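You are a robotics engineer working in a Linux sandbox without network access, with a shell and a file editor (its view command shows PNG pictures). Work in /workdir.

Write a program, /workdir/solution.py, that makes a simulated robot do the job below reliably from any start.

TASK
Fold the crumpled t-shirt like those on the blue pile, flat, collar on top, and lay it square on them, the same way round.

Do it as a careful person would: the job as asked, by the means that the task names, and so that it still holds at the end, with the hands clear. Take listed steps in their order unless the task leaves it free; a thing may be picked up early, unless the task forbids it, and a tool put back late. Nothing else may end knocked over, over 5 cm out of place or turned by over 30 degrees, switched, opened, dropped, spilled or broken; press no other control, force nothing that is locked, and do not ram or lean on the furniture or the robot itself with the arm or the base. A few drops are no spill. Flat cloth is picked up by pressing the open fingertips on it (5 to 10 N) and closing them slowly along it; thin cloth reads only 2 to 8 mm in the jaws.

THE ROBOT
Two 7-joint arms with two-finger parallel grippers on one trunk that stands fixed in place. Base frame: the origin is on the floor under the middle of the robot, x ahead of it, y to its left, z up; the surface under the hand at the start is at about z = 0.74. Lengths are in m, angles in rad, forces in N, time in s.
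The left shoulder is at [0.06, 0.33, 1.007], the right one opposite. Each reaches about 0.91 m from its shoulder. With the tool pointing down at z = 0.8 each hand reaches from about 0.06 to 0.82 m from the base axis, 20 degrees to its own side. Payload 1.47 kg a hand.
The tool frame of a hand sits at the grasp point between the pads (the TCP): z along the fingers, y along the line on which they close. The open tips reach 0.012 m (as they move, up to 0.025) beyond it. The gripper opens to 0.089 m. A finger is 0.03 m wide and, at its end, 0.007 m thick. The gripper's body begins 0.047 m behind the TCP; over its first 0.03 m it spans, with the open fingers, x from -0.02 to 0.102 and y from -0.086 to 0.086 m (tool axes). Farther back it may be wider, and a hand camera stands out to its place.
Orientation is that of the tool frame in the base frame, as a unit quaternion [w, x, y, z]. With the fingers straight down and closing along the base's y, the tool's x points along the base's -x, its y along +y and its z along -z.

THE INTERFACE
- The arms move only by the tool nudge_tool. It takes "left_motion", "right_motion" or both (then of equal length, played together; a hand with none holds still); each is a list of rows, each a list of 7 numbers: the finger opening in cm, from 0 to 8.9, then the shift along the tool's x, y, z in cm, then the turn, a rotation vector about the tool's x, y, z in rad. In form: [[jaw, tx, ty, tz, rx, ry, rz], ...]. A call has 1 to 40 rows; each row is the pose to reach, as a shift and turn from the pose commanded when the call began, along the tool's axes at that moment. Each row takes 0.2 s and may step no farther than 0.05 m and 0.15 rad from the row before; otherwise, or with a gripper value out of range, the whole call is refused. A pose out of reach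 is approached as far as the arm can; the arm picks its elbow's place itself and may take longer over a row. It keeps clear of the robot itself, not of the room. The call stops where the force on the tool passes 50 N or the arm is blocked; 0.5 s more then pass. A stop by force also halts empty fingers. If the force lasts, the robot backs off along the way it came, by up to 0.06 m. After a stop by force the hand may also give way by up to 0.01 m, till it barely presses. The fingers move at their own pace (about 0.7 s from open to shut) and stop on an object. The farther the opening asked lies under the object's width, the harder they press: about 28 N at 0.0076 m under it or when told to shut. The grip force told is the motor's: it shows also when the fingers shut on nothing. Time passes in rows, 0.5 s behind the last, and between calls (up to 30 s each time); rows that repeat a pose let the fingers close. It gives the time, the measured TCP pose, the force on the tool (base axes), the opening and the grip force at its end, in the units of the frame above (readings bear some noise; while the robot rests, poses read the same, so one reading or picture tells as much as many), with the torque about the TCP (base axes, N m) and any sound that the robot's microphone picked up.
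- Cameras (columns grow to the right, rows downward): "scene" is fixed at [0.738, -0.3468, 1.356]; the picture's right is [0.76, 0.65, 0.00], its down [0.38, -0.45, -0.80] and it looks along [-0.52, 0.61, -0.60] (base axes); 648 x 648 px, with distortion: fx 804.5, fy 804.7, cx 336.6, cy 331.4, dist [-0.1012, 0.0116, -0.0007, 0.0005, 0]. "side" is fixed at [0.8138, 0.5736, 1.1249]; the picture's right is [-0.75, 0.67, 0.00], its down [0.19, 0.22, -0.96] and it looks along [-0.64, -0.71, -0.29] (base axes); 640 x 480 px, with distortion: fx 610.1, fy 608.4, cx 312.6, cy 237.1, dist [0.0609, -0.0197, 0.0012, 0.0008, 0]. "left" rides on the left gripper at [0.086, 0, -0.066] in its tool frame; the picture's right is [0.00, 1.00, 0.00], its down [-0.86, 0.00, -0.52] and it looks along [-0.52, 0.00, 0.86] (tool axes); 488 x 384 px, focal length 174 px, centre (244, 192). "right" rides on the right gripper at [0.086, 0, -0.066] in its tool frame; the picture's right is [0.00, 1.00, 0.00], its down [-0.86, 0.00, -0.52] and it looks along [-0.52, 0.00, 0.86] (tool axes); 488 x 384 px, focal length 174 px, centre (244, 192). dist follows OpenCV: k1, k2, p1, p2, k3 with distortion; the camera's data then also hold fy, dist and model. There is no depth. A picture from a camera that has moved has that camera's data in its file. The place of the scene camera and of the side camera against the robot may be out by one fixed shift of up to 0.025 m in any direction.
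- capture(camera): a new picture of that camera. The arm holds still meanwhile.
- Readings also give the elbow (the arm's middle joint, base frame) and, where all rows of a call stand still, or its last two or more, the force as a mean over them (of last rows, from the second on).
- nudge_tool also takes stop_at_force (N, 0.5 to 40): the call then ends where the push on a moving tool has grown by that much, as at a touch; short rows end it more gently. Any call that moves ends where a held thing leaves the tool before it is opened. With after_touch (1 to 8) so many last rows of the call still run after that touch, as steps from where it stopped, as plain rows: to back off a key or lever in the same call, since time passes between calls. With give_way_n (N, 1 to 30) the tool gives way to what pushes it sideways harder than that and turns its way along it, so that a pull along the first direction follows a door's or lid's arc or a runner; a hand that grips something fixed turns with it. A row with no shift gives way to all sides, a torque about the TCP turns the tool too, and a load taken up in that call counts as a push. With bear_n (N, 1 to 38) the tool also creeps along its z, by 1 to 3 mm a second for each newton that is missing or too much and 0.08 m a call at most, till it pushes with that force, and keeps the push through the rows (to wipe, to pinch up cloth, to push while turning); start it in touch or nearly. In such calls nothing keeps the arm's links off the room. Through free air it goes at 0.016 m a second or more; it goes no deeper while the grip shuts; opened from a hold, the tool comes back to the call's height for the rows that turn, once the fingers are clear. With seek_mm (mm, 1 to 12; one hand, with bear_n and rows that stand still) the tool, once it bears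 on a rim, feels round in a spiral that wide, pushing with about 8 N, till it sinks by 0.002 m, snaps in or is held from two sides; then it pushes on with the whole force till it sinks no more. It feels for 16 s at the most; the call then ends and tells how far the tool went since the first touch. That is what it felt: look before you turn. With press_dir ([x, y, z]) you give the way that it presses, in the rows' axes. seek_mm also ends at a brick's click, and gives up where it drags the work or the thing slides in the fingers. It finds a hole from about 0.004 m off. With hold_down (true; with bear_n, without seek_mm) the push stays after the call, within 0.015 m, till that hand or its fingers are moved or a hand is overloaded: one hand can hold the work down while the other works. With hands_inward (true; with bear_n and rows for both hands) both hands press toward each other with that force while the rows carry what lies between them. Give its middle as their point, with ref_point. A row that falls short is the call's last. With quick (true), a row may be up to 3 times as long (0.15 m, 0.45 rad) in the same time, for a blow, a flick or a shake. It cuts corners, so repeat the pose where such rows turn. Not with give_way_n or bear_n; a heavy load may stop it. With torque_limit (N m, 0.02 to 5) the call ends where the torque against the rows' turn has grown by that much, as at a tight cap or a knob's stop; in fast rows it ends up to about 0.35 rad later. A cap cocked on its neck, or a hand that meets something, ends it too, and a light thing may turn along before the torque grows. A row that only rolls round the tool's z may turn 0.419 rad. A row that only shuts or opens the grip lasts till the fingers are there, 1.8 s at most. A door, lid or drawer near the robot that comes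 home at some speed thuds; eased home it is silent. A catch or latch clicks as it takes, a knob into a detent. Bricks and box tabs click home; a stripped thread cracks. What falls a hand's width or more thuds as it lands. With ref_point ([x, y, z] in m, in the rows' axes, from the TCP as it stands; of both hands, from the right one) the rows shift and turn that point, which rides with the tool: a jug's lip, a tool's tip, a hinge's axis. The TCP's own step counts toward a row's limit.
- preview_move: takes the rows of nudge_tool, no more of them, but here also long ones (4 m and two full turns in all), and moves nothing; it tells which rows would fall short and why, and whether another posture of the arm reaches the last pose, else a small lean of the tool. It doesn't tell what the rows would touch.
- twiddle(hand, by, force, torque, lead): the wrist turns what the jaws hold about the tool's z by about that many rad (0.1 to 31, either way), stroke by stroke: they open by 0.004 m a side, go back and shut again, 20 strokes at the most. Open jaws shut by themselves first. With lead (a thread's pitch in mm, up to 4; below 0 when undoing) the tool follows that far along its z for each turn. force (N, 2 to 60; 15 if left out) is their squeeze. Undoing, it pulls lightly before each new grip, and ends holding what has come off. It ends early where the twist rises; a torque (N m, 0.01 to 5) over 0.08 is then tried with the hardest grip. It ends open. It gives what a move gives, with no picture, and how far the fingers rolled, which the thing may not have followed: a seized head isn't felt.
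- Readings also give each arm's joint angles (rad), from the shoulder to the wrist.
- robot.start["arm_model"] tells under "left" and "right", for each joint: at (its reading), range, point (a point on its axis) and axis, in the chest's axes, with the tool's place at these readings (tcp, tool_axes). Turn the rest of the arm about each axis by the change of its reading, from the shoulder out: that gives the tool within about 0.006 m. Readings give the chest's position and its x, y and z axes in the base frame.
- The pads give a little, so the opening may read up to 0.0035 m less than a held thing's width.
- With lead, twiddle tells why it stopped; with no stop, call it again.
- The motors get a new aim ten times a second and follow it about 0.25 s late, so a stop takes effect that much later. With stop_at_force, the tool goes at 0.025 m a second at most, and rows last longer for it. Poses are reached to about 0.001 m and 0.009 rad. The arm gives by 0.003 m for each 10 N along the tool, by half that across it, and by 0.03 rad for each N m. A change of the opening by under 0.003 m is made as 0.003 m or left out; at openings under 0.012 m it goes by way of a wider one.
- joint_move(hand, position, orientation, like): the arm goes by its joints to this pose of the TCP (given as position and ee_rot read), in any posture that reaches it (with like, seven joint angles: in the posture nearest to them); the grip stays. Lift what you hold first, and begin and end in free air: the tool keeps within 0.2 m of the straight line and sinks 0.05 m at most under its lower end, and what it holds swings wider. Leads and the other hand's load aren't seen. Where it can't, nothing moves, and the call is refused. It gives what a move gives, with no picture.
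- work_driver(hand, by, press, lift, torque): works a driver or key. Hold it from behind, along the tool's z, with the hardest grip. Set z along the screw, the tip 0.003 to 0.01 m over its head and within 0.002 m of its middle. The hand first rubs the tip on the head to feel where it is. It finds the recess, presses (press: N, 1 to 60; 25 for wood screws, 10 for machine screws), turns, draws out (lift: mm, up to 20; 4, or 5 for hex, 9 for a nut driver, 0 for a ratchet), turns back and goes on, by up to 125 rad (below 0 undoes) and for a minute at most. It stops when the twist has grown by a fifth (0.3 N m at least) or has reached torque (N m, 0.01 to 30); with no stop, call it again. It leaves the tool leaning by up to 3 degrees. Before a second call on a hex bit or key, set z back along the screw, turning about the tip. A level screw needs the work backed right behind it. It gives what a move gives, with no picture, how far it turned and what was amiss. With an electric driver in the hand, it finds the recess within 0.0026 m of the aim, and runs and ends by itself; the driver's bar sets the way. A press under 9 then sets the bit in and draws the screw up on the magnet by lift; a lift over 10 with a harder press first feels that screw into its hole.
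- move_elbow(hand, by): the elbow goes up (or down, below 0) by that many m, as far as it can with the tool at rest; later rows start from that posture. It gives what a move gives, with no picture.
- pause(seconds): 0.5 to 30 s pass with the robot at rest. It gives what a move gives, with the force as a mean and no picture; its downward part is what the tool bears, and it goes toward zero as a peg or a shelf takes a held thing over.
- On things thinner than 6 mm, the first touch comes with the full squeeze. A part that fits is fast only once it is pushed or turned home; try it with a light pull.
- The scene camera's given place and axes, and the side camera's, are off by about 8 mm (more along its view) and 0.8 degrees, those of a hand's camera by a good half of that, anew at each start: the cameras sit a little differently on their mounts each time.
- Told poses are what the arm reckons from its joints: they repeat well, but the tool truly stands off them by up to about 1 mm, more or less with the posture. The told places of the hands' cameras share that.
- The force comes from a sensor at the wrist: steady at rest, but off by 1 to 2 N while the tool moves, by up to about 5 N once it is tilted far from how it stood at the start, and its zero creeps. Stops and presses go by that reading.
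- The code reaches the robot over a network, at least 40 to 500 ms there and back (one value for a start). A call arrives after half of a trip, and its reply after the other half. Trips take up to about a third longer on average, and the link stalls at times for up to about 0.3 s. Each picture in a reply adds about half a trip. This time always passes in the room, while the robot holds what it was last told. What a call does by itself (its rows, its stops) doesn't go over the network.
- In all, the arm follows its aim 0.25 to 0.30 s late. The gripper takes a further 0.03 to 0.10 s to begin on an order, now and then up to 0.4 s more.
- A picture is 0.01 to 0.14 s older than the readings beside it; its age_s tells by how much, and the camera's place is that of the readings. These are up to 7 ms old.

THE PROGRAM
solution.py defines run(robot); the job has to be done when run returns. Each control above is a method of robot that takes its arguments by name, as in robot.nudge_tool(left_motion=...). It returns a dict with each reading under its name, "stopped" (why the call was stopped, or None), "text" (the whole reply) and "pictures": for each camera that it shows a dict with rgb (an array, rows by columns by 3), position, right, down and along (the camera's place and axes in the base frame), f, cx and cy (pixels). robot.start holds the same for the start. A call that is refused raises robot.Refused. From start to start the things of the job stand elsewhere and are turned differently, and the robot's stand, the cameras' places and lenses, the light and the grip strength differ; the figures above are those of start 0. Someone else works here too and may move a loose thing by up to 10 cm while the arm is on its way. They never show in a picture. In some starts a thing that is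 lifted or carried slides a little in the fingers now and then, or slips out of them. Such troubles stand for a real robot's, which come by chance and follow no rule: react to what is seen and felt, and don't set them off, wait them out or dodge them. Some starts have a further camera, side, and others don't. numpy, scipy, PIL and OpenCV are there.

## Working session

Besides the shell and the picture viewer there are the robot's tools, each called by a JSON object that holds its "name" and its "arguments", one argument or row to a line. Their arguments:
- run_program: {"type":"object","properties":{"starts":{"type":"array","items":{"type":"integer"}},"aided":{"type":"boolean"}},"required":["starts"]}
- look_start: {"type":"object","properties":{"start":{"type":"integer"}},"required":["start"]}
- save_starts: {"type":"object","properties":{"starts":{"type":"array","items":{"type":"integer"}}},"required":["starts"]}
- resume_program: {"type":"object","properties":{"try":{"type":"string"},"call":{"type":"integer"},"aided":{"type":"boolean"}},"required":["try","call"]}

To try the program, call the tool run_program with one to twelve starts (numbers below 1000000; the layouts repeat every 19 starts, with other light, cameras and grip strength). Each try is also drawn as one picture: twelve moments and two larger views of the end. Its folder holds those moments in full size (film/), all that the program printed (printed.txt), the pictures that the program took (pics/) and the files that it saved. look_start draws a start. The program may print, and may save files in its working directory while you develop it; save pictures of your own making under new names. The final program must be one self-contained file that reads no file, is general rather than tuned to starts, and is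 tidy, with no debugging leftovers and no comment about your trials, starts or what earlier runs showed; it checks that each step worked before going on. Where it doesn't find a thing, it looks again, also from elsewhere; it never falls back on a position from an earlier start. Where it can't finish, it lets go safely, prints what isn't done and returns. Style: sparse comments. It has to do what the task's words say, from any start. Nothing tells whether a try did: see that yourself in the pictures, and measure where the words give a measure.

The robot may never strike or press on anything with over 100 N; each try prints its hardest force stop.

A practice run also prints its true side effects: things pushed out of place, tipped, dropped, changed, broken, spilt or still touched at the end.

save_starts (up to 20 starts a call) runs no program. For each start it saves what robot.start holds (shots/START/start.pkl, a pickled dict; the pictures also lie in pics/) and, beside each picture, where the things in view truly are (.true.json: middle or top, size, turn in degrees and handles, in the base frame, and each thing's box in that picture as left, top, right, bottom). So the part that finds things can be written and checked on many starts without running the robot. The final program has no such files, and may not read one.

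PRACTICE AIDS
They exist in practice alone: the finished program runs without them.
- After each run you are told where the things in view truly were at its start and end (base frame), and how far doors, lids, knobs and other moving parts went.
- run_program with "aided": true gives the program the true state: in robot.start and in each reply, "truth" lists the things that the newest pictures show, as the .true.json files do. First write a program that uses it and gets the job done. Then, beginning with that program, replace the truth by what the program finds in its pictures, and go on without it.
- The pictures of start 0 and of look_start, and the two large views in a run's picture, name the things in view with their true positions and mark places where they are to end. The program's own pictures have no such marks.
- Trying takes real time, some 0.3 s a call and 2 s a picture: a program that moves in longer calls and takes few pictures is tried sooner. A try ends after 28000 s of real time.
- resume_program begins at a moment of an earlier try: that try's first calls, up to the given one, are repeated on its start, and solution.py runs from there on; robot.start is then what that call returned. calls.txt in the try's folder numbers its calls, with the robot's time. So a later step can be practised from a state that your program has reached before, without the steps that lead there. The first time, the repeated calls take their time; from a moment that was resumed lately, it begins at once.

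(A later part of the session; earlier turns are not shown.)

```bash
cd /workdir; ls; wc -l src/p/*; cat build.sh; cat src/p/1_base.py
```

```text
build.sh
dry
pics
runs
shots
solution.py
src
start0
viz
  219 src/p/1_base.py
  143 src/p/2_vision.py
   69 src/p/3_shirt.py
   52 src/p/4_carry.py
  366 src/p/5_job.py
   46 src/p/dev.py
   30 src/p/e5.py
   29 src/p/e6.py
  954 total
cd /workdir/src/p; cat [1-6]_*.py ${1:+dev.py $1.py} > /workdir/solution.py; cd /tmp; python3 -c "import sys; sys.path.insert(0,'/workdir'); import solution"
"""Folds the crumpled t-shirt and lays it on the pile of folded ones.

The shirt is hung up by two corners and drawn out flat, folded in half over a
line held taut between the hands, and lowered onto the pile in an S that turns
both sides under. The pile is slid to where both hands reach it, and back again.
"""
import cv2
import numpy as np
from scipy.optimize import least_squares
from scipy.spatial import cKDTree
from scipy.spatial.transform import Rotation, Slerp

LEFT, RIGHT = HANDS = ("left", "right")
SIDE = {LEFT: 1.0, RIGHT: -1.0}
OTHER = {LEFT: RIGHT, RIGHT: LEFT}
QUARTER = np.pi / 2
TABLE = 0.74
OPEN = 8.9
CAMERA = np.array([0.086, 0.0, -0.066])


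class Trouble(Exception):
    pass


def vec(*values):
    return np.array(values, float)


def at(xy, z):
    return vec(xy[0], xy[1], z)


def unit(angle):
    return vec(np.cos(angle), np.sin(angle))


def heading(v):
    return float(np.arctan2(v[1], v[0]))


def norm(v):
    return float(np.linalg.norm(v))


def wrap(angle, half=np.pi):
    return (angle + half) % (2 * half) - half


def turn(rotvec):
    return Rotation.from_rotvec(rotvec).as_matrix()


def rotvec(matrix):
    return Rotation.from_matrix(matrix).as_rotvec()


def tool(yaw=0.0, tilt=0.0):
    """Fingers down, the camera towards yaw; tilt swings the fingers that way too."""
    return turn([0, 0, yaw]) @ turn([0, -tilt, 0]) @ np.diag([1.0, -1.0, -1.0])


class Frame:
    """A place and a heading on the table."""

    def __init__(self, origin, angle):
        self.origin, self.angle = np.array(origin[:2], float), float(angle)
        self.axes = np.array([unit(angle), unit(angle + QUARTER)])

    def __call__(self, *point):
        return self.world(vec(*point))

    def world(self, points):
        return self.origin + points @ self.axes

    def local(self, points):
        return (points - self.origin) @ self.axes.T


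class Arm:
    HAND, WRIST_OFFSET = 0.247, 0.076
    NEAREST, FARTHEST = 0.205, 0.61

    def __init__(self, start, hand):
        model, chest = start["arm_model"][hand], np.array(start["chest position"])
        self.at, self.limits = np.array(model["at"]), np.array(model["range"])
        self.points, self.axes = np.array(model["point"]) + chest, np.array(model["axis"])
        self.axes /= np.linalg.norm(self.axes, axis=1)[:, None]
        self.tcp, self.tool = np.array(model["tcp"]) + chest, np.array(model["tool_axes"]).T
        self.shoulder = self.points[0]

    def forward(self, joints):
        turns = turn(self.axes * (joints - self.at)[:, None])
        R, shift = np.eye(3), np.zeros(3)
        points, axes = np.empty((7, 3)), np.empty((7, 3))
        for i in range(7):
            points[i], axes[i] = R @ self.points[i] + shift, R @ self.axes[i]
            R = R @ turns[i]
            shift = points[i] - R @ self.points[i]
        return R @ self.tcp + shift, R @ self.tool, points, axes

    def posture(self, p, R):
        """Joint angles for a pose, with the elbow up."""
        joints = vec(self.axes[0, 2] * self.bearing(p - self.HAND * R[:, 2]), 0, 0, 1.6, 0, 1, 0)
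        for _ in range(40):
            p1, R1, points, axes = self.forward(joints)
            miss = np.r_[p - p1, 0.3 * rotvec(R @ R1.T)]
            J = np.vstack([np.cross(axes, p1 - points).T, 0.3 * axes.T])
            inverse = J.T @ np.linalg.inv(J @ J.T + (1e-4 + 0.02 * norm(miss)) * np.eye(6))
            step = inverse @ miss - 0.3 * joints[2] * (np.eye(7) - inverse @ J)[:, 2]
            joints = np.clip(joints + step * min(1, 0.5 / (np.abs(step).max() + 1e-9)),
                             self.limits[:, 0] + 0.08, self.limits[:, 1] - 0.08)
        return joints

    def bearing(self, p):
        return heading(p[:2] - self.shoulder[:2])

    def strain(self, p, R):
        """How far the wrist would be outside the range that the arm can give it."""
        wrist = p - self.HAND * R[:, 2] - self.shoulder
        along = wrist @ R[:, 2]
        span = np.hypot(np.sqrt(max(wrist @ wrist - along ** 2, 0)) - self.WRIST_OFFSET, along)
        return max(span - self.FARTHEST, self.NEAREST - span, 0.0)

    def leanings(self, p, R):
        axis = at(unit(self.bearing(p) - QUARTER), 0)
        way = 1 if norm(p - self.HAND * R[:, 2] - self.shoulder) > 0.45 else -1
        return [turn(axis * way * lean) @ R for lean in np.arange(0, 1.9, 0.04)]

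    def eased(self, p, R):
        """R, leant by as little as it takes to reach p."""
        return min(self.leanings(p, R), key=lambda Q: round(self.strain(p, Q), 3))


class Hands:
    def __init__(self, robot):
        self.robot, self.state = robot, robot.start
        self.arms = {hand: Arm(robot.start, hand) for hand in HANDS}
        self.jaws = {hand: min(OPEN, 100 * self.opening(hand)) for hand in HANDS}
        self.mounts = {hand: np.zeros(6) for hand in HANDS}

    def position(self, hand):
        return np.array(self.state[hand + "_position"], float)

    def rotation(self, hand):
        return Rotation.from_quat(np.roll(self.state[hand + "_ee_rot"], -1)).as_matrix()

    def opening(self, hand):
        return self.state[hand + "_opening"]

    def holds(self, hand):
        return self.jaws[hand] == 0 and self.opening(hand) > 0.0012

    def rows(self, hand, poses):
        p0, R0 = self.position(hand), self.rotation(hand)
        return [[float(jaw), *(100 * R0.T @ (p - p0)).tolist(), *rotvec(R0.T @ R).tolist()]
                for p, R, jaw in poses]

    def play(self, paths, **options):
        for first in range(0, len(next(iter(paths.values()))), 40):
            part = {hand: poses[first:first + 40] for hand, poses in paths.items()}
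            motions = {hand + "_motion": self.rows(hand, poses) for hand, poses in part.items()}
            self.state = self.robot.nudge_tool(**motions, **options)
            self.jaws.update({hand: poses[-1][2] for hand, poses in part.items()})
            why = self.state["stopped"]
            if why and ("stop_at_force" not in options or "left the tool" in why):
                raise Trouble(why)

    def follow(self, ways, step=0.045, jaw=None, **options):
        """Takes each hand through its list of poses, in step with the other."""
        if step > 0.05:
            options["quick"] = True
        points = {h: np.array([self.position(h)] + [p for p, _ in way]) for h, way in ways.items()}
        turns = {h: Rotation.from_matrix([self.rotation(h)] + [R for _, R in way])
                 for h, way in ways.items()}
        costs = [np.maximum(np.linalg.norm(np.diff(points[h], axis=0), axis=1) / step,
                            (turns[h][:-1].inv() * turns[h][1:]).magnitude() / max(3 * step, 0.1))
                 for h in ways]
        knots = np.r_[0, np.cumsum(np.max(costs, axis=0) + 1e-3)]
        times = np.linspace(0, knots[-1], int(np.ceil(knots[-1])) + 1)[1:]
        paths = {}
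        for h in ways:
            places = np.array([np.interp(times, knots, column) for column in points[h].T]).T
            width = self.jaws[h] if jaw is None else jaw
            paths[h] = [(p, R, width) for p, R in zip(places, Slerp(knots, turns[h])(times).as_matrix())]
        self.play(paths, **options)

    def go(self, goals, step=0.11, **options):
        self.follow({hand: [pose] for hand, pose in goals.items()}, step, **options)

    def pose(self, hand, p, R):
        return p, self.arms[hand].eased(p, R)

    def jump(self, hand, p, R):
        like = self.arms[hand].posture(p, R)
        quaternion = np.roll(Rotation.from_matrix(R).as_quat(), 1)
        try:
            self.state = self.robot.joint_move(hand=hand, position=p.tolist(),
                                               orientation=quaternion.tolist(), like=like.tolist())
        except self.robot.Refused:
            self.go({hand: (p, R)})

    def grip(self, hands, *widths, **options):
        self.play({h: [(self.position(h), self.rotation(h), w) for w in widths] for h in hands}, **options)

    def wait(self, seconds):
        self.state = self.robot.pause(seconds=seconds)

    def view(self, hand):
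        return View(self.robot.capture(camera=hand)["pictures"][hand], self.mounts[hand])

    def aim(self, hand, target, distance, R):
        """A pose that has the target in the middle of the picture's part above the fingers."""
        arm = self.arms[hand]
        poses = [(target - Q @ (distance * vec(-0.17, 0, 0.985) + CAMERA), Q)
                 for Q in arm.leanings(at(target, target[2] + distance), R)]
        return min(poses, key=lambda pose: round(arm.strain(*pose), 3))
```

```bash
cd /workdir; cat src/p/2_vision.py src/p/3_shirt.py
```

```text
CELL = 0.002
CORNER = vec(0.0, -1.3)
GRID = np.stack(np.meshgrid(np.arange(0, 1.2, CELL), np.arange(0, 2.6, CELL), indexing="ij"), -1) + CORNER
FREE_ROWS = 212


def disc(radius):
    return cv2.getStructuringElement(cv2.MORPH_ELLIPSE, (2 * radius + 1,) * 2)


def outlines(mask, least=0.004):
    """The outer outlines in a plan, anticlockwise, the largest first."""
    found = cv2.findContours(mask.astype(np.uint8), cv2.RETR_EXTERNAL, cv2.CHAIN_APPROX_NONE)[0]
    found = [c[:, 0, ::-1] * CELL + CORNER for c in found]
    return sorted((c if area(c) > 0 else c[::-1] for c in found if abs(area(c)) > least),
                  key=area, reverse=True)


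def area(outline):
    return cv2.contourArea(outline.astype(np.float32), True)


def middle(outline):
    m = cv2.moments(outline.astype(np.float32))
    return vec(m["m10"], m["m01"]) / m["m00"]


def filled(outline):
    cells = np.round((outline - CORNER)[:, ::-1] / CELL).astype(np.int32)
    return cv2.fillPoly(np.zeros(GRID.shape[:2], np.uint8), [cells], 1)


def depth_in(outline, points):
    polygon = outline.astype(np.float32)
    return np.array([cv2.pointPolygonTest(polygon, (float(x), float(y)), True) for x, y in points])


def resampled(outline, step=0.006):
    """Evenly spaced points of an anticlockwise outline, and the outward normals there."""
    closed = np.vstack([outline, outline[:1]])
    length = np.r_[0, np.cumsum(np.linalg.norm(np.diff(closed, axis=0), axis=1))]
    marks = np.arange(0, length[-1], step)
    points = np.array([np.interp(marks, length, column) for column in closed.T]).T
    chords = np.roll(points, -2, 0) - np.roll(points, 2, 0)
    chords /= np.linalg.norm(chords, axis=1)[:, None] + 1e-9
    return points, chords[:, ::-1] * (1, -1)


class View:
    def __init__(self, picture, mount):
        self.picture = picture
        self.place(mount)
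        self.rgb = cv2.GaussianBlur(picture["rgb"].astype(np.float32), (0, 0), 0.6) + 4
        self.blueness = np.log(self.rgb[..., 2] / self.rgb[..., 0])

    def place(self, mount):
        axes = np.array([self.picture[name] for name in ("right", "down", "along")]).T
        self.eye = np.array(self.picture["position"]) + axes @ mount[:3]
        self.axes = axes @ turn(mount[3:])
        self.centre, self.focal = vec(self.picture["cx"], self.picture["cy"]), self.picture["f"]

    def pixel(self, points):
        seen = (points - self.eye) @ self.axes
        return self.centre + self.focal * seen[..., :2] / np.maximum(seen[..., 2:], 1e-3)

    def plan(self, image, z):
        """The image as a map of the plane at height z; zero where it isn't seen."""
        pixels = self.pixel(np.dstack([GRID, np.full(GRID.shape[:2], z)])).astype(np.float32)
        return cv2.remap(image[:FREE_ROWS], np.clip(pixels, -9, 999), None, cv2.INTER_LINEAR)

    def cloth(self, z):
        blueness = self.plan(self.blueness, z)
        sure = cv2.morphologyEx((blueness > 0.3).astype(np.uint8), cv2.MORPH_OPEN, disc(1))
        return cv2.dilate(sure, disc(3)) & (blueness > 0.02)

    def wood(self):
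        return (self.plan(self.blueness, TABLE) < -0.25).astype(np.uint8)

    def lowest(self, top):
        """The ray to the lowest point of the cloth that hangs from top."""
        cloth = cv2.morphologyEx((self.blueness[:FREE_ROWS] > 0.3).astype(np.uint8), cv2.MORPH_OPEN, disc(1))
        rows, columns = np.indices(cloth.shape)
        rays = np.dstack([(columns - self.centre[0]) / self.focal, (rows - self.centre[1]) / self.focal,
                          np.ones(cloth.shape)]) @ self.axes.T
        offset = top[:2] - self.eye[:2]
        spots = self.eye + rays * (offset @ offset / np.maximum(rays[..., :2] @ offset, 1e-3))[..., None]
        cloth &= np.linalg.norm(spots[..., :2] - top[:2], axis=-1) < 0.2
        labels = cv2.connectedComponents(cloth)[1]
        counts = np.bincount(labels[(labels > 0) & (spots[..., 2] > self.eye[2] + 0.05)], minlength=1)
        if counts.max() < 100:
            raise Trouble("no cloth hangs from the hand")
        spots = spots[labels == counts.argmax()]
        ray = spots[spots[:, 2] < spots[:, 2].min() + 0.012].mean(0) - (0, 0, 0.008) - self.eye
        return ray / norm(ray)

    def emblem(self, outline, z):
        """The middle and the area of the yellow print within an outline."""
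        inside = cv2.erode(filled(outline), disc(8))
        weight = np.clip(0.1 - self.plan(self.blueness, z), 0, 0.7) * inside
        size = np.count_nonzero(weight > 0.4) * CELL ** 2
        return np.tensordot(weight, GRID, 2) / (weight.sum() + 1e-9), size


class Oblong:
    """The oblong that fits an outline; its frame's x points to the end nearest to angle."""

    def __init__(self, outline, angle):
        points, normals = resampled(outline, 0.004)
        box = cv2.minAreaRect((1000 * outline).astype(np.float32))
        angle += wrap(np.radians(box[2]) - angle, QUARTER / 2)
        for _ in range(3):
            frame = Frame(middle(outline), angle)
            local, facing = frame.local(points), normals @ frame.axes.T
            sides = [local[(way * facing[:, 1] > 0.9) & (way * local[:, 1] > 0)] for way in (-1, 1)]
            sides = [side for side in sides if len(side) > 10]
            angle += np.mean([np.arctan(np.polyfit(*side.T, 1)[0]) for side in sides] or [0])
        low, high = local.min(0), local.max(0)
        if len(sides) == 2:
            low[1], high[1] = (np.median(side[:, 1]) for side in sides)
        self.frame = Frame(frame.world((low + high) / 2), frame.angle)
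        self.outline, (self.length, self.width) = outline, high - low
        self.fill = area(outline) / (self.length * self.width)

    def notch(self, end):
        """How deep the outline dips in the middle of one end, as it does at a collar."""
        x, y = (self.frame.local(self.outline) * (end, 1)).T
        centre = x[(np.abs(y) < 0.02) & (x > 0)]
        return x[np.abs(y) < 0.1].max() - centre.max() if len(centre) else 0.0


def calibrate(sightings, guess):
    """How a hand's camera sits on its mount, from its views of one mark."""
    def misses(values):
        for view, _ in sightings:
            view.place(values[:6])
        errors = [(view.pixel(values[6:]) - pixel) / 0.4 for view, pixel in sightings]
        return np.r_[np.ravel(errors), values[:3] / 0.004, values[3:6] / 0.006]

    values = least_squares(misses, np.r_[np.zeros(6), guess], loss="soft_l1", x_scale=0.005).x
    misses(values)
    return values[:6], values[6:]


# Half a shirt from the front: down from the collar's top, and across towards the wearer's left.
HALF_SHIRT = np.array([(0.678, 0.0), (0.678, 0.235), (0.28, 0.24), (0.293, 0.286), (0.18, 0.364), (0.148, 0.345),
                       (0.10, 0.275), (0.062, 0.207), (0.002, 0.076), (0.019, 0.04), (0.022, 0.0)])
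SHOULDER, CUFF, EMBLEM = vec(0.078, 0.19), vec(0.182, 0.338), vec(0.197, 0.0)
LENGTH, HALF_WIDTH = HALF_SHIRT[1]
SHIRT = np.vstack([HALF_SHIRT, HALF_SHIRT[-2:0:-1] * (1, -1)])
EDGE, EDGE_NORMALS = resampled(SHIRT)


class Shirt:
    """The shirt's pattern, laid where it agrees best with an outline.

    The frame has its origin between the collar's points and its x towards the hem.
    """

    def __init__(self, outline):
        self.outline = outline
        self.points, self.normals = resampled(outline)
        self.tree = cKDTree(np.hstack([self.points, 0.02 * self.normals]))
        self.weights = np.where(EDGE[:, 0] < 0.08, 2.0, 1.0)
        self.frame = max((self.refined(frame) for frame in self.guesses()), key=self.score)
        self.misses = self.matches(self.frame)[0]

    def guesses(self):
        votes = []
        for angle in np.arange(0, 2 * np.pi, 0.05):
            axes = Frame((0, 0), angle).axes
            mine, theirs = np.nonzero(EDGE_NORMALS @ axes @ self.normals.T > 0.975)
            cells = np.round((self.points[theirs] - EDGE[mine] @ axes + 2) / 0.012).astype(int)
            tally = np.zeros((400, 400), np.float32)
            np.add.at(tally, tuple(cells.T), self.weights[mine])
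            tally = cv2.blur(tally, (2, 2))
            best = np.unravel_index(tally.argmax(), tally.shape)
            votes.append((tally[best], angle, (vec(*best) - 0.5) * 0.012 - 2))
        return [Frame(origin, angle) for _, angle, origin in sorted(votes, key=lambda v: -v[0])[:20]]

    def matches(self, frame):
        return self.tree.query(np.hstack([frame.world(EDGE), 0.02 * EDGE_NORMALS @ frame.axes]))

    def refined(self, frame):
        for reach in (0.02, 0.015, 0.012, 0.01, 0.008, 0.008, 0.008, 0.008):
            misses, nearest = self.matches(frame)
            weights = np.sqrt(self.weights) * np.exp(-0.5 * (misses / reach) ** 2)
            arms, normals = EDGE @ frame.axes, self.normals[nearest]
            rows = np.c_[normals, arms[:, 0] * normals[:, 1] - arms[:, 1] * normals[:, 0]] * weights[:, None]
            gaps = np.sum((self.points[nearest] - frame.origin - arms) * normals, 1) * weights
            step = np.linalg.solve(rows.T @ rows + 0.01 * np.eye(3), rows.T @ gaps)
            frame = Frame(frame.origin + step[:2], frame.angle + step[2])
        return frame

    def score(self, frame):
        outside = np.count_nonzero(depth_in(SHIRT, frame.local(self.points)) < -0.025)
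        return self.weights @ np.exp(-0.5 * (self.matches(frame)[0] / 0.008) ** 2) - 0.5 * outside

    def agrees(self, down, across, within=0.012):
        """The share of the pattern's edge in this window along which the outline runs."""
        window = np.all((EDGE >= (down[0], min(across))) & (EDGE <= (down[1], max(across))), 1)
        return float(np.mean(self.misses[window] < within))

    def shows_collar(self):
        return self.agrees((-0.01, 0.05), (-0.16, 0.16)) > 0.7 and self.score(self.frame) > 120

    def shoulder(self, side):
        """Where to pinch a shoulder, or None if it doesn't lie open."""
        local = self.frame.local(self.points) * (1, side)
        edge = local[(np.abs(local[:, 1] - SHOULDER[1]) < 0.015) & (np.abs(local[:, 0] - 0.055) < 0.03), 0]
        return self.frame(np.median(edge) + 0.024, side * SHOULDER[1]) if len(edge) > 2 else None
```

```bash
cd /workdir; cat src/p/4_carry.py src/p/5_job.py
```

```text
FINGERTIP = 0.02


class Carry:
    """Both hands with a line of cloth between them.

    The angle is that of the line, from the right hand to the left. Ahead is a
    quarter turn clockwise from it, and a positive tip points the fingers that way.
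    """

    def __init__(self, hands, flips):
        self.hands, self.flips, self.tips = hands, flips, np.zeros(2)
        left, right = self.grips()
        self.centre, self.angle, self.half = (left + right) / 2, heading(left - right), norm(left - right) / 2

    def grips(self):
        return [self.hands.position(h) + FINGERTIP * self.hands.rotation(h)[:, 2] for h in HANDS]

    def poses(self, centre, angle, tips):
        line, poses = at(unit(angle), 0), {}
        for hand, tip in zip(HANDS, tips):
            p = centre + SIDE[hand] * self.half * line
            R = self.hands.arms[hand].eased(p + (0, 0, 0.01), turn(-tip * line) @ tool(angle + self.flips[hand]))
            poses[hand] = p - FINGERTIP * R[:, 2], R
        return poses

    def move(self, stations, **options):
        ways = {hand: [] for hand in HANDS}
        for centre, angle, tips in stations:
            shift, swing, lean = centre - self.centre, wrap(angle - self.angle), tips - self.tips
            count = int(max(1, abs(swing) // 0.2, norm(shift) // 0.1))
            for u in np.arange(1, count + 1) / count:
                poses = self.poses(self.centre + u * shift, self.angle + u * swing, self.tips + u * lean)
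                for hand in HANDS:
                    ways[hand].append(poses[hand])
            self.centre, self.angle, self.tips = centre, self.angle + swing, self.tips + lean
        self.hands.follow(ways, **options)
        if not all(map(self.hands.holds, HANDS)):
            raise Trouble("the shirt slipped from a hand")

    def tighten(self, most):
        self.half += most
        self.move([(self.centre, self.angle, self.tips)], step=0.01, stop_at_force=1.5)
        left, right = self.grips()
        self.half = norm(left - right) / 2 - 0.002

    def lay(self, origin, path, **options):
        """The path's stations are: distance ahead of the origin, height over it, tip."""
        ahead = unit(self.angle - QUARTER)
        self.move([(origin + at(d * ahead, z), self.angle, np.array(tip)) for d, z, tip in path], **options)


PILE_TOP = 0.779
DIAGONAL = 0.72


class Job:
    CLOSING = (1, 1, 0.75, 0.5, 0.25, 0)
    SHIFT = 0.0
    STACK = (4.0, 6)

    def __init__(self, robot):
        self.hands = Hands(robot)
        self.pile = self.home = None
        self.shirt_y = 0.0

    # Looking

    def survey(self):
        hands = self.hands
        hands.jump(LEFT, vec(0.33, 0.58, 1.2), tool())
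        hands.jump(RIGHT, vec(0.36, -0.3, 1.32), tool(0, 0.4))
        for y in (-0.3, -0.55, 0.0):
            hands.go({RIGHT: hands.pose(RIGHT, vec(0.36, y, 1.32), tool(0, 0.4))})
            view = hands.view(RIGHT)
            piles = [box for box in (Oblong(o, 0.0) for o in outlines(view.cloth(PILE_TOP - 0.01), 0.07))
                     if box.fill > 0.85 and view.emblem(box.outline, PILE_TOP)[1] > 0.001]
            if piles:
                break
        else:
            raise Trouble("no pile of folded shirts found")
        self.pile = max(piles, key=lambda box: box.fill)
        self.calibrate(view)
        wood = cv2.morphologyEx(view.wood() | view.cloth(TABLE), cv2.MORPH_OPEN, disc(8))
        table = max(outlines(wood), key=lambda o: depth_in(o, [self.pile.frame.origin])[0])
        beside = np.abs(table - self.pile.frame.origin) < (0.15, 0.6)
        self.near = np.percentile(table[beside[:, 1], 0], 15)
        self.right_end = table[beside[:, 0], 1].min()
        self.find_pile()
        self.size = vec(self.pile.length, self.pile.width) + 0.007
        self.home = self.pile.frame

    def calibrate(self, view):
        hands = self.hands
        mark = at(view.emblem(self.pile.outline, PILE_TOP)[0], PILE_TOP)
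        window = mark[:2] + 0.09 * vec((1, 1), (-1, 1), (-1, -1), (1, -1))
        sightings = [(view, view.pixel(mark))]
        for distance, yaw, tilt, aside in ((0.5, 0, 0.17, -0.2), (0.3, 0, 0.9, 0), (0.22, 0, 0.17, 0),
                                           (0.32, 1.0, 0.17, 0.1), (0.32, -1.0, 0.17, 0.1)):
            hands.go({RIGHT: hands.aim(RIGHT, mark + at(aside * unit(yaw + QUARTER), 0), distance, tool(yaw, tilt))})
            view = hands.view(RIGHT)
            spot, size = view.emblem(window, PILE_TOP)
            if size > 0.001:
                sightings.append((view, view.pixel(at(spot, PILE_TOP))))
        mount, mark = calibrate(sightings, mark)
        if max(norm(view.pixel(mark) - pixel) for view, pixel in sightings) < 2:
            hands.mounts[RIGHT] = mount

    def view_pile(self):
        self.hands.go({RIGHT: self.hands.aim(RIGHT, at(self.pile.frame.origin, PILE_TOP), 0.46, tool(-QUARTER, 0.17))})
        return self.hands.view(RIGHT)

    def find_pile(self):
        for _ in range(3):
            view, expected = self.view_pile(), self.pile.frame
            found = outlines(view.cloth(PILE_TOP - 0.01), 0.05)
            if found:
                box = Oblong(min(found, key=lambda o: norm(middle(o) - expected.origin)), expected.angle)
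                if box.notch(-1) > box.notch(1) + 0.004:
                    box = Oblong(box.outline, box.frame.angle + np.pi)
                self.pile = box
                if norm(box.frame.origin - expected.origin) < 0.035 and box.fill > 0.85:
                    return
        raise Trouble("the pile is not to be seen clearly")

    def overlook(self, y):
        hands = self.hands
        y = np.clip(y, max(-0.4, self.right_end + 0.15), 0.1)
        hands.go({LEFT: hands.pose(LEFT, vec(0.33, 0.62, 1.2), tool()),
                  RIGHT: hands.pose(RIGHT, vec(self.near + 0.06, y, 1.32), tool(0, 0.4))})
        return hands.view(RIGHT)

    def beside_pile(self, view, z=TABLE + 0.004):
        """The outline of the cloth that lies on the table apart from the pile."""
        corners = self.pile.frame.world((self.size / 2 + 0.012) * vec((1, 1), (-1, 1), (-1, -1), (1, -1)))
        shadow = view.eye[:2] + (corners - view.eye[:2]) * (view.eye[2] - z) / (view.eye[2] - PILE_TOP)
        hull = cv2.convexHull(np.vstack([corners, shadow]).astype(np.float32))[:, 0]
        cloth = view.cloth(z) & (1 - filled(hull)) & (GRID[..., 0] > self.near - 0.05)
        found = outlines(cv2.morphologyEx(cloth, cv2.MORPH_OPEN, disc(2)), 0.008)
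        return found[0] if found else None

    def find_shirt(self):
        for y in (self.shirt_y, 0.1, -0.4):
            view = self.overlook(y)
            outline = self.beside_pile(view)
            if outline is not None:
                self.shirt_y = middle(outline)[1]
                return view, outline
        raise Trouble("the shirt is not on the table")

    # Taking hold and letting go

    def pinch_pose(self, hand, spot, yaw, z=TABLE):
        """A pose just over the cloth with both fingertips at one height, as near to yaw as can be."""
        arm, options = self.hands.arms[hand], []
        for swing in np.arange(0, 1.5, 0.15):
            for tilt in np.arange(-0.7, 0.71, 0.05):
                R = tool(yaw + np.clip(wrap(arm.bearing(spot) - yaw, QUARTER), -swing, swing), tilt)
                p = at(spot, z + 0.011 + 0.015 * abs(np.sin(tilt))) - FINGERTIP * R[:, 2]
                options.append((100 * arm.strain(p, R) + swing + abs(tilt), p, R))
        return min(options, key=lambda option: option[0])

    def pinch(self, spots, gap=4.0, press=6, z=TABLE):
        hands = self.hands
        poses = {hand: self.pinch_pose(hand, spot, yaw, z)[1:] for hand, (spot, yaw) in spots.items()}
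        hands.follow({hand: [hands.pose(hand, p + (0, 0, 0.18), R), (p + (0, 0, 0.06), R), (p + (0, 0, 0.05), R)]
                      for hand, (p, R) in poses.items()}, 0.11, jaw=gap)
        hands.go(poses, 0.025)
        hands.grip(spots, *(gap * share for share in self.CLOSING), bear_n=press)
        if not all(map(hands.holds, spots)):
            raise Trouble("a pinch caught no cloth")

    def take(self, left, right, then, **options):
        """Pinches both ends of a line that is to be turned to the angle then."""
        angle, spots, flips = heading(left - right), {}, {}
        angle = QUARTER + wrap(angle - QUARTER)
        for hand, spot in zip(HANDS, (left, right)):
            bearing = self.hands.arms[hand].bearing(spot)
            flips[hand] = min((0, -np.pi), key=lambda f: abs(angle + f - bearing) + abs(then + f + 0.3 * SIDE[hand]))
            spots[hand] = spot, angle + flips[hand]
        self.pinch(spots, **options)
        return Carry(self.hands, flips)

    def release(self, which=HANDS, gap=3.0):
        hands = self.hands
        hands.grip(which, gap)
        ways = {}
        for hand in which:
            p, R = hands.position(hand) - 0.04 * hands.rotation(hand)[:, 2], hands.rotation(hand)
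            ways[hand] = [(p, R), hands.pose(hand, p + (0, 0, 0.1), R)]
        hands.follow(ways, 0.05)

    def slide_pile(self, y):
        """Pushes the pile along the table with the open fingers of the right hand."""
        hands, frame = self.hands, self.pile.frame
        way = np.sign(y - frame.origin[1])
        behind = way * (self.size[1] / 2 + 0.013)
        first, last = frame.origin[1] - behind, y - behind
        R = tool(QUARTER if way < 0 or first < self.right_end + 0.13 else -QUARTER)

        def pose(y, z):
            return hands.pose(RIGHT, vec(frame.origin[0] + 0.005, y, TABLE + z), R)

        hands.follow({RIGHT: [pose(first - 0.035 * way, z) for z in (0.26, 0.12, 0.11)]}, 0.11, jaw=OPEN)
        hands.follow({RIGHT: [pose(first - 0.035 * way, 0.018), pose(first, 0.018)]}, 0.025)
        hands.follow({RIGHT: [pose(y, 0.018) for y in np.linspace(first, last, 5)[1:]]}, 0.03)
        hands.follow({RIGHT: [pose(last - 0.03 * way, 0.02), pose(last - 0.04 * way, 0.18)]})
        self.pile.frame = Frame((frame.origin[0], y), frame.angle)

    # Untangling

    def first_hold(self, view, outline):
        """A hand, and the place and yaw at which it is to pick the shirt up."""
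        shirt = Shirt(outline)
        if shirt.shows_collar():
            face = 1 if view.emblem(outline, TABLE)[1] > 0.001 else -1
            for hand in HANDS:
                side = -face * SIDE[hand]
                spot = shirt.frame.world(CUFF * (1, side))
                if shirt.agrees((0.1, 0.3), (0.3 * side, 0.4 * side), 0.015) > 0.75 and self.reaches(hand, spot):
                    return hand, spot, 0.0
        centre = middle(outline)
        self.hands.go({RIGHT: self.hands.aim(RIGHT, at(centre, TABLE), 0.55, tool(0, 0.17))})
        outline = self.beside_pile(self.hands.view(RIGHT))
        if outline is None:
            raise Trouble("the shirt has gone")
        m = cv2.moments(outline.astype(np.float32))
        frame = Frame(middle(outline), QUARTER + wrap(np.arctan2(2 * m["mu11"], m["mu20"] - m["mu02"]) / 2 - QUARTER, QUARTER))
        local = frame.local(outline)
        end = frame.world(local[np.argmax(local[:, 0] - 3 * np.abs(local[:, 1] - 0.02))])
        spot = end - 0.022 * frame.axes[0]
        hand = RIGHT if norm(spot - self.hands.arms[RIGHT].shoulder[:2]) < 0.7 else LEFT
        return hand, spot, wrap(frame.angle - QUARTER, QUARTER)

    def reaches(self, hand, spot):
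        return spot[0] > self.near + 0.005 and norm(spot - self.hands.arms[hand].shoulder[:2]) < 0.82

    def spying(self, hand, target, swing):
        """A level look at target from the hand's own side, with the camera beside the fingers."""
        R = tool(-SIDE[hand] * (QUARTER + swing), QUARTER) @ turn([0, 0, SIDE[hand] * QUARTER])
        return target - R @ (0.3 * vec(-0.17, 0, 0.985) + CAMERA), R

    def hang(self, hand):
        hands = self.hands
        top = vec(max(self.near + 0.17, 0.46), 0.08 * SIDE[hand], 1.68)
        R = tool(-0.4 * SIDE[hand])
        p = hands.position(hand)
        hands.follow({hand: [hands.pose(hand, at(p, max(p[2], 0.9)), hands.rotation(hand)),
                             hands.pose(hand, at((p + top) / 2, 1.15), R)]})
        hands.follow({hand: [hands.pose(hand, at(top, z), R) for z in (1.3, 1.5, 1.68)]}, 0.09)
        if not hands.holds(hand):
            raise Trouble("the shirt slipped from the hand")
        hands.jump(OTHER[hand], *self.spying(OTHER[hand], at(top, 0.87), -0.3))

    def lowest_point(self, hand):
        """Where the shirt in the other hand hangs lowest, from two views of this hand's camera."""
        hands = self.hands
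        tip = at(hands.position(OTHER[hand]), 0.87)
        for _ in range(3):
            rays = []
            for swing in (-0.3, 0.3):
                pose = self.spying(hand, at(tip, max(tip[2], 0.87)), swing)
                if norm(pose[0] - hands.position(hand)) > 0.01:
                    hands.go({hand: pose}, 0.08, jaw=OPEN)
                view = hands.view(hand)
                rays.append((view.eye, view.lowest(hands.position(OTHER[hand]))))
            (a, u), (b, v) = rays
            s, t = np.linalg.lstsq(np.c_[u, -v], b - a, rcond=None)[0]
            found = (a + s * u + b + t * v) / 2
            if norm(found[:2] - tip[:2]) > 0.2:
                continue
            level, tip = abs(found[2] - a[2]) < 0.07, found
            if level and norm(a + s * u - b - t * v) < 0.012:
                return tip
        raise Trouble("the hanging shirt's lowest corner is not to be made out")

    def catch(self, hand):
        hands = self.hands
        R = tool(-1.4 * SIDE[hand], 1.45)
        for _ in range(3):
            tip = self.lowest_point(hand)
            p = at(tip, max(tip[2] + 0.025, 0.85))
            hands.go({hand: (p - 0.12 * R[:, 2], R)}, 0.11, jaw=OPEN)
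            hands.go({hand: (p + 0.005 * R[:, 2], R)}, 0.03)
            hands.grip([hand], 0)
            if hands.holds(hand):
                return norm(hands.position(LEFT) - hands.position(RIGHT))
            hands.go({hand: (p - 0.15 * R[:, 2], R)}, 0.05, jaw=OPEN)
        raise Trouble("the hanging shirt's lowest corner wasn't caught")

    def untangle(self, view, outline):
        """Hangs the shirt between two opposite corners and draws it out on the table."""
        hands = self.hands
        hand, spot, yaw = self.first_hold(view, outline)
        if hand == LEFT:
            hands.go({RIGHT: hands.pose(RIGHT, vec(0.4, max(-0.4, self.right_end + 0.15), 1.2), tool())})
        self.pinch({hand: (spot, yaw)})
        for remaining in (2, 1, 0):
            self.hang(hand)
            span = self.catch(OTHER[hand])
            carry = Carry(hands, {LEFT: -np.pi, RIGHT: 0})
            done = span > DIAGONAL or not remaining
            carry.half = span / 2 - 0.05 if done else span / 3
            carry.centre, carry.angle = vec(self.near + 0.15, 0, TABLE + 0.54), QUARTER
            carry.move([(carry.centre, QUARTER, 0.0)])
            if done:
                break
            self.release([hand], OPEN)
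            hands.go({hand: hands.pose(hand, vec(0.4, 0.36 * SIDE[hand], 1.35), tool())})
            hand = OTHER[hand]
        carry.half = span / 2 + 0.003
        self.shirt_y = max(0.0, self.pile.frame.origin[1] + 0.565)
        origin = vec(min(self.near + 0.5, 0.79), self.shirt_y, TABLE)
        carry.lay(origin, [(-0.48, 0.48, 0), (-0.46, 0.44, 0), (-0.33, 0.36, 0), (-0.21, 0.25, 0),
                           (-0.11, 0.14, 0), (-0.04, 0.06, 0), (0, 0.025, 0)])
        self.release(gap=5.0)

    # Folding

    def shoulders(self, view, outline):
        """The wearer's right and left shoulder, if they lie open and the hands can take them uncrossed."""
        shirt = Shirt(outline)
        face = 1 if view.emblem(outline, TABLE)[1] > 0.001 else -1
        left, right = (shirt.shoulder(-face * SIDE[hand]) for hand in HANDS)
        if (shirt.shows_collar() and left is not None and right is not None and left[1] > right[1] + 0.03
                and self.reaches(LEFT, left) and self.reaches(RIGHT, right)):
            return left, right
        return None

    def spread(self, left, right):
        """Hangs the shirt by its shoulders and lays it down on its back."""
        carry = self.take(left, right, QUARTER)
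        self.shirt_y = max(0.0, self.pile.frame.origin[1] + 0.47)
        end = vec(min(self.near + 0.52, 0.80 - 0.3 * self.shirt_y), self.shirt_y, TABLE)
        run = end[0] - self.near - 0.04
        carry.move([(at(carry.centre, TABLE + 0.28), carry.angle, 0.0), (end + (0.08 - run, 0, 0.65), QUARTER, 0.0)])
        carry.tighten(0.015)
        carry.lay(end, [(-run, 0.62, 0), (0.01 - run, run + 0.02, 0), (-0.25, 0.27, 0), (-0.1, 0.11, 0), (0, 0.02, -0.3)])
        self.release()
        return Frame(end[:2] + (SHOULDER[0], 0), np.pi)

    def flat_frame(self, frame):
        """The frame of the shirt that lies on its back, and its sides at the height of the fold."""
        view, outline = self.find_shirt()
        emblem, size = view.emblem(outline, TABLE + 0.004)
        if size < 0.002:
            raise Trouble("the shirt's front doesn't show")
        points = resampled(outline, 0.004)[0]
        for _ in range(2):
            frame = Frame(emblem - EMBLEM @ frame.axes, frame.angle)
            down, across = frame.local(points).T
            stretch = (down > 0.32) & (down < 0.45) & (np.abs(across) > 0.15)
            sides = [stretch & (side * across > 0) for side in (-1, 1)]
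            if min(map(np.count_nonzero, sides)) < 15:
                raise Trouble("the shirt doesn't lie flat")
            lines = np.array([np.polyfit(down[side], across[side], 1) for side in sides])
            frame = Frame(frame.origin, frame.angle + np.arctan(lines[:, 0].mean()))
        edges = lines[:, 0] * self.size[0] + lines[:, 1]
        if min(-edges[0], edges[1]) < HALF_WIDTH - 0.045:
            raise Trouble("a side of the shirt is turned in")
        return Frame(emblem - EMBLEM @ frame.axes, frame.angle), edges

    def halve(self, frame):
        """Lifts the shirt by its waist and lays it down with the lower half underneath."""
        frame, edges = self.flat_frame(frame)
        length = self.size[0]
        carry = self.take(frame(length, edges[0] + 0.026), frame(length, edges[1] - 0.026), QUARTER)
        self.shirt_y = self.bench_y() + 0.44
        fold = vec(self.near + 0.05, self.shirt_y, TABLE)
        carry.move([(carry.centre + (0.08, 0, 0.2), carry.angle, 0.0),
                    (vec(fold[0] + 0.36, carry.centre[1], TABLE + 0.42), QUARTER, 0.0),
                    (fold + (0.41, 0, 0.40), QUARTER, 0.0)])
        carry.tighten(0.025)
        carry.lay(fold, [(0.41, 0.375, 0), (0.27, 0.265, 0), (0.13, 0.14, 0), (0.04, 0.05, 0.2), (0, 0.02, 0.3)])
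        self.release()
        return Frame(fold[:2] + (length, 0), np.pi)

    def bench_y(self):
        """Where both hands reach over the pile, and over the shirt beside it."""
        return min(-0.10 - 0.65 * (self.near - 0.18), self.home.origin[1] + 0.56)

    def halved_frame(self, frame):
        """The frame of the shirt folded in half, and how far down its fold lies."""
        view, outline = self.find_shirt()
        emblem, size = view.emblem(outline, TABLE + 0.008)
        if size < 0.002:
            raise Trouble("the shirt's front doesn't show")
        frame = Frame(emblem - EMBLEM @ frame.axes, frame.angle)
        down, across = frame.local(resampled(outline, 0.004)[0]).T
        fold = (down > 0.28) & (np.abs(across) < 0.17)
        if np.count_nonzero(fold) < 40:
            raise Trouble("the fold is not to be seen")
        slope, length = np.polyfit(across[fold], down[fold], 1)
        frame = Frame(emblem, frame.angle - np.arctan(slope))
        return Frame(frame.world(-EMBLEM), frame.angle), length

    def stack(self, frame):
        """Lifts the halved shirt by the line of one side fold and lowers it onto the pile in an S."""
        self.slide_pile(self.bench_y())
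        self.pile_view = self.view_pile()
        frame, length = self.halved_frame(frame)
        width, pile = self.size[1], self.pile.frame
        low, high = length - 0.022, LENGTH - 2 * (LENGTH - length) + 0.03
        high = max(0.06, 2 * self.size[0] - LENGTH + 0.022)
        angle = pile.angle + np.pi
        carry = self.take(frame(low, width / 2), frame(high, width / 2), angle, z=TABLE + 0.002, gap=self.STACK[0], press=self.STACK[1])
        edge = at(pile(length / 2 + 0.003 - (low + high) / 2, width / 2), PILE_TOP)
        apart = vec(-0.35, 0.35)
        carry.move([(carry.centre + (0, 0.06, 0.25), carry.angle, 0.0),
                    (at(carry.centre, PILE_TOP + 0.53), angle, apart),
                    (edge + at(-0.2 * pile.axes[1], 0.53), angle, apart)])
        carry.tighten(0.012)
        s = self.SHIFT
        carry.lay(edge, [(-0.19 + s, 0.50, apart), (-0.055 + s, 0.38, apart), (0.03 + s, 0.29, apart), (0, 0.255, apart),
                         (-0.15, 0.13, apart), (0.045 - width, 0.05, (-0.1, 0.35)), (-width, 0.02, (0, 0.35))])
        self.release()
```

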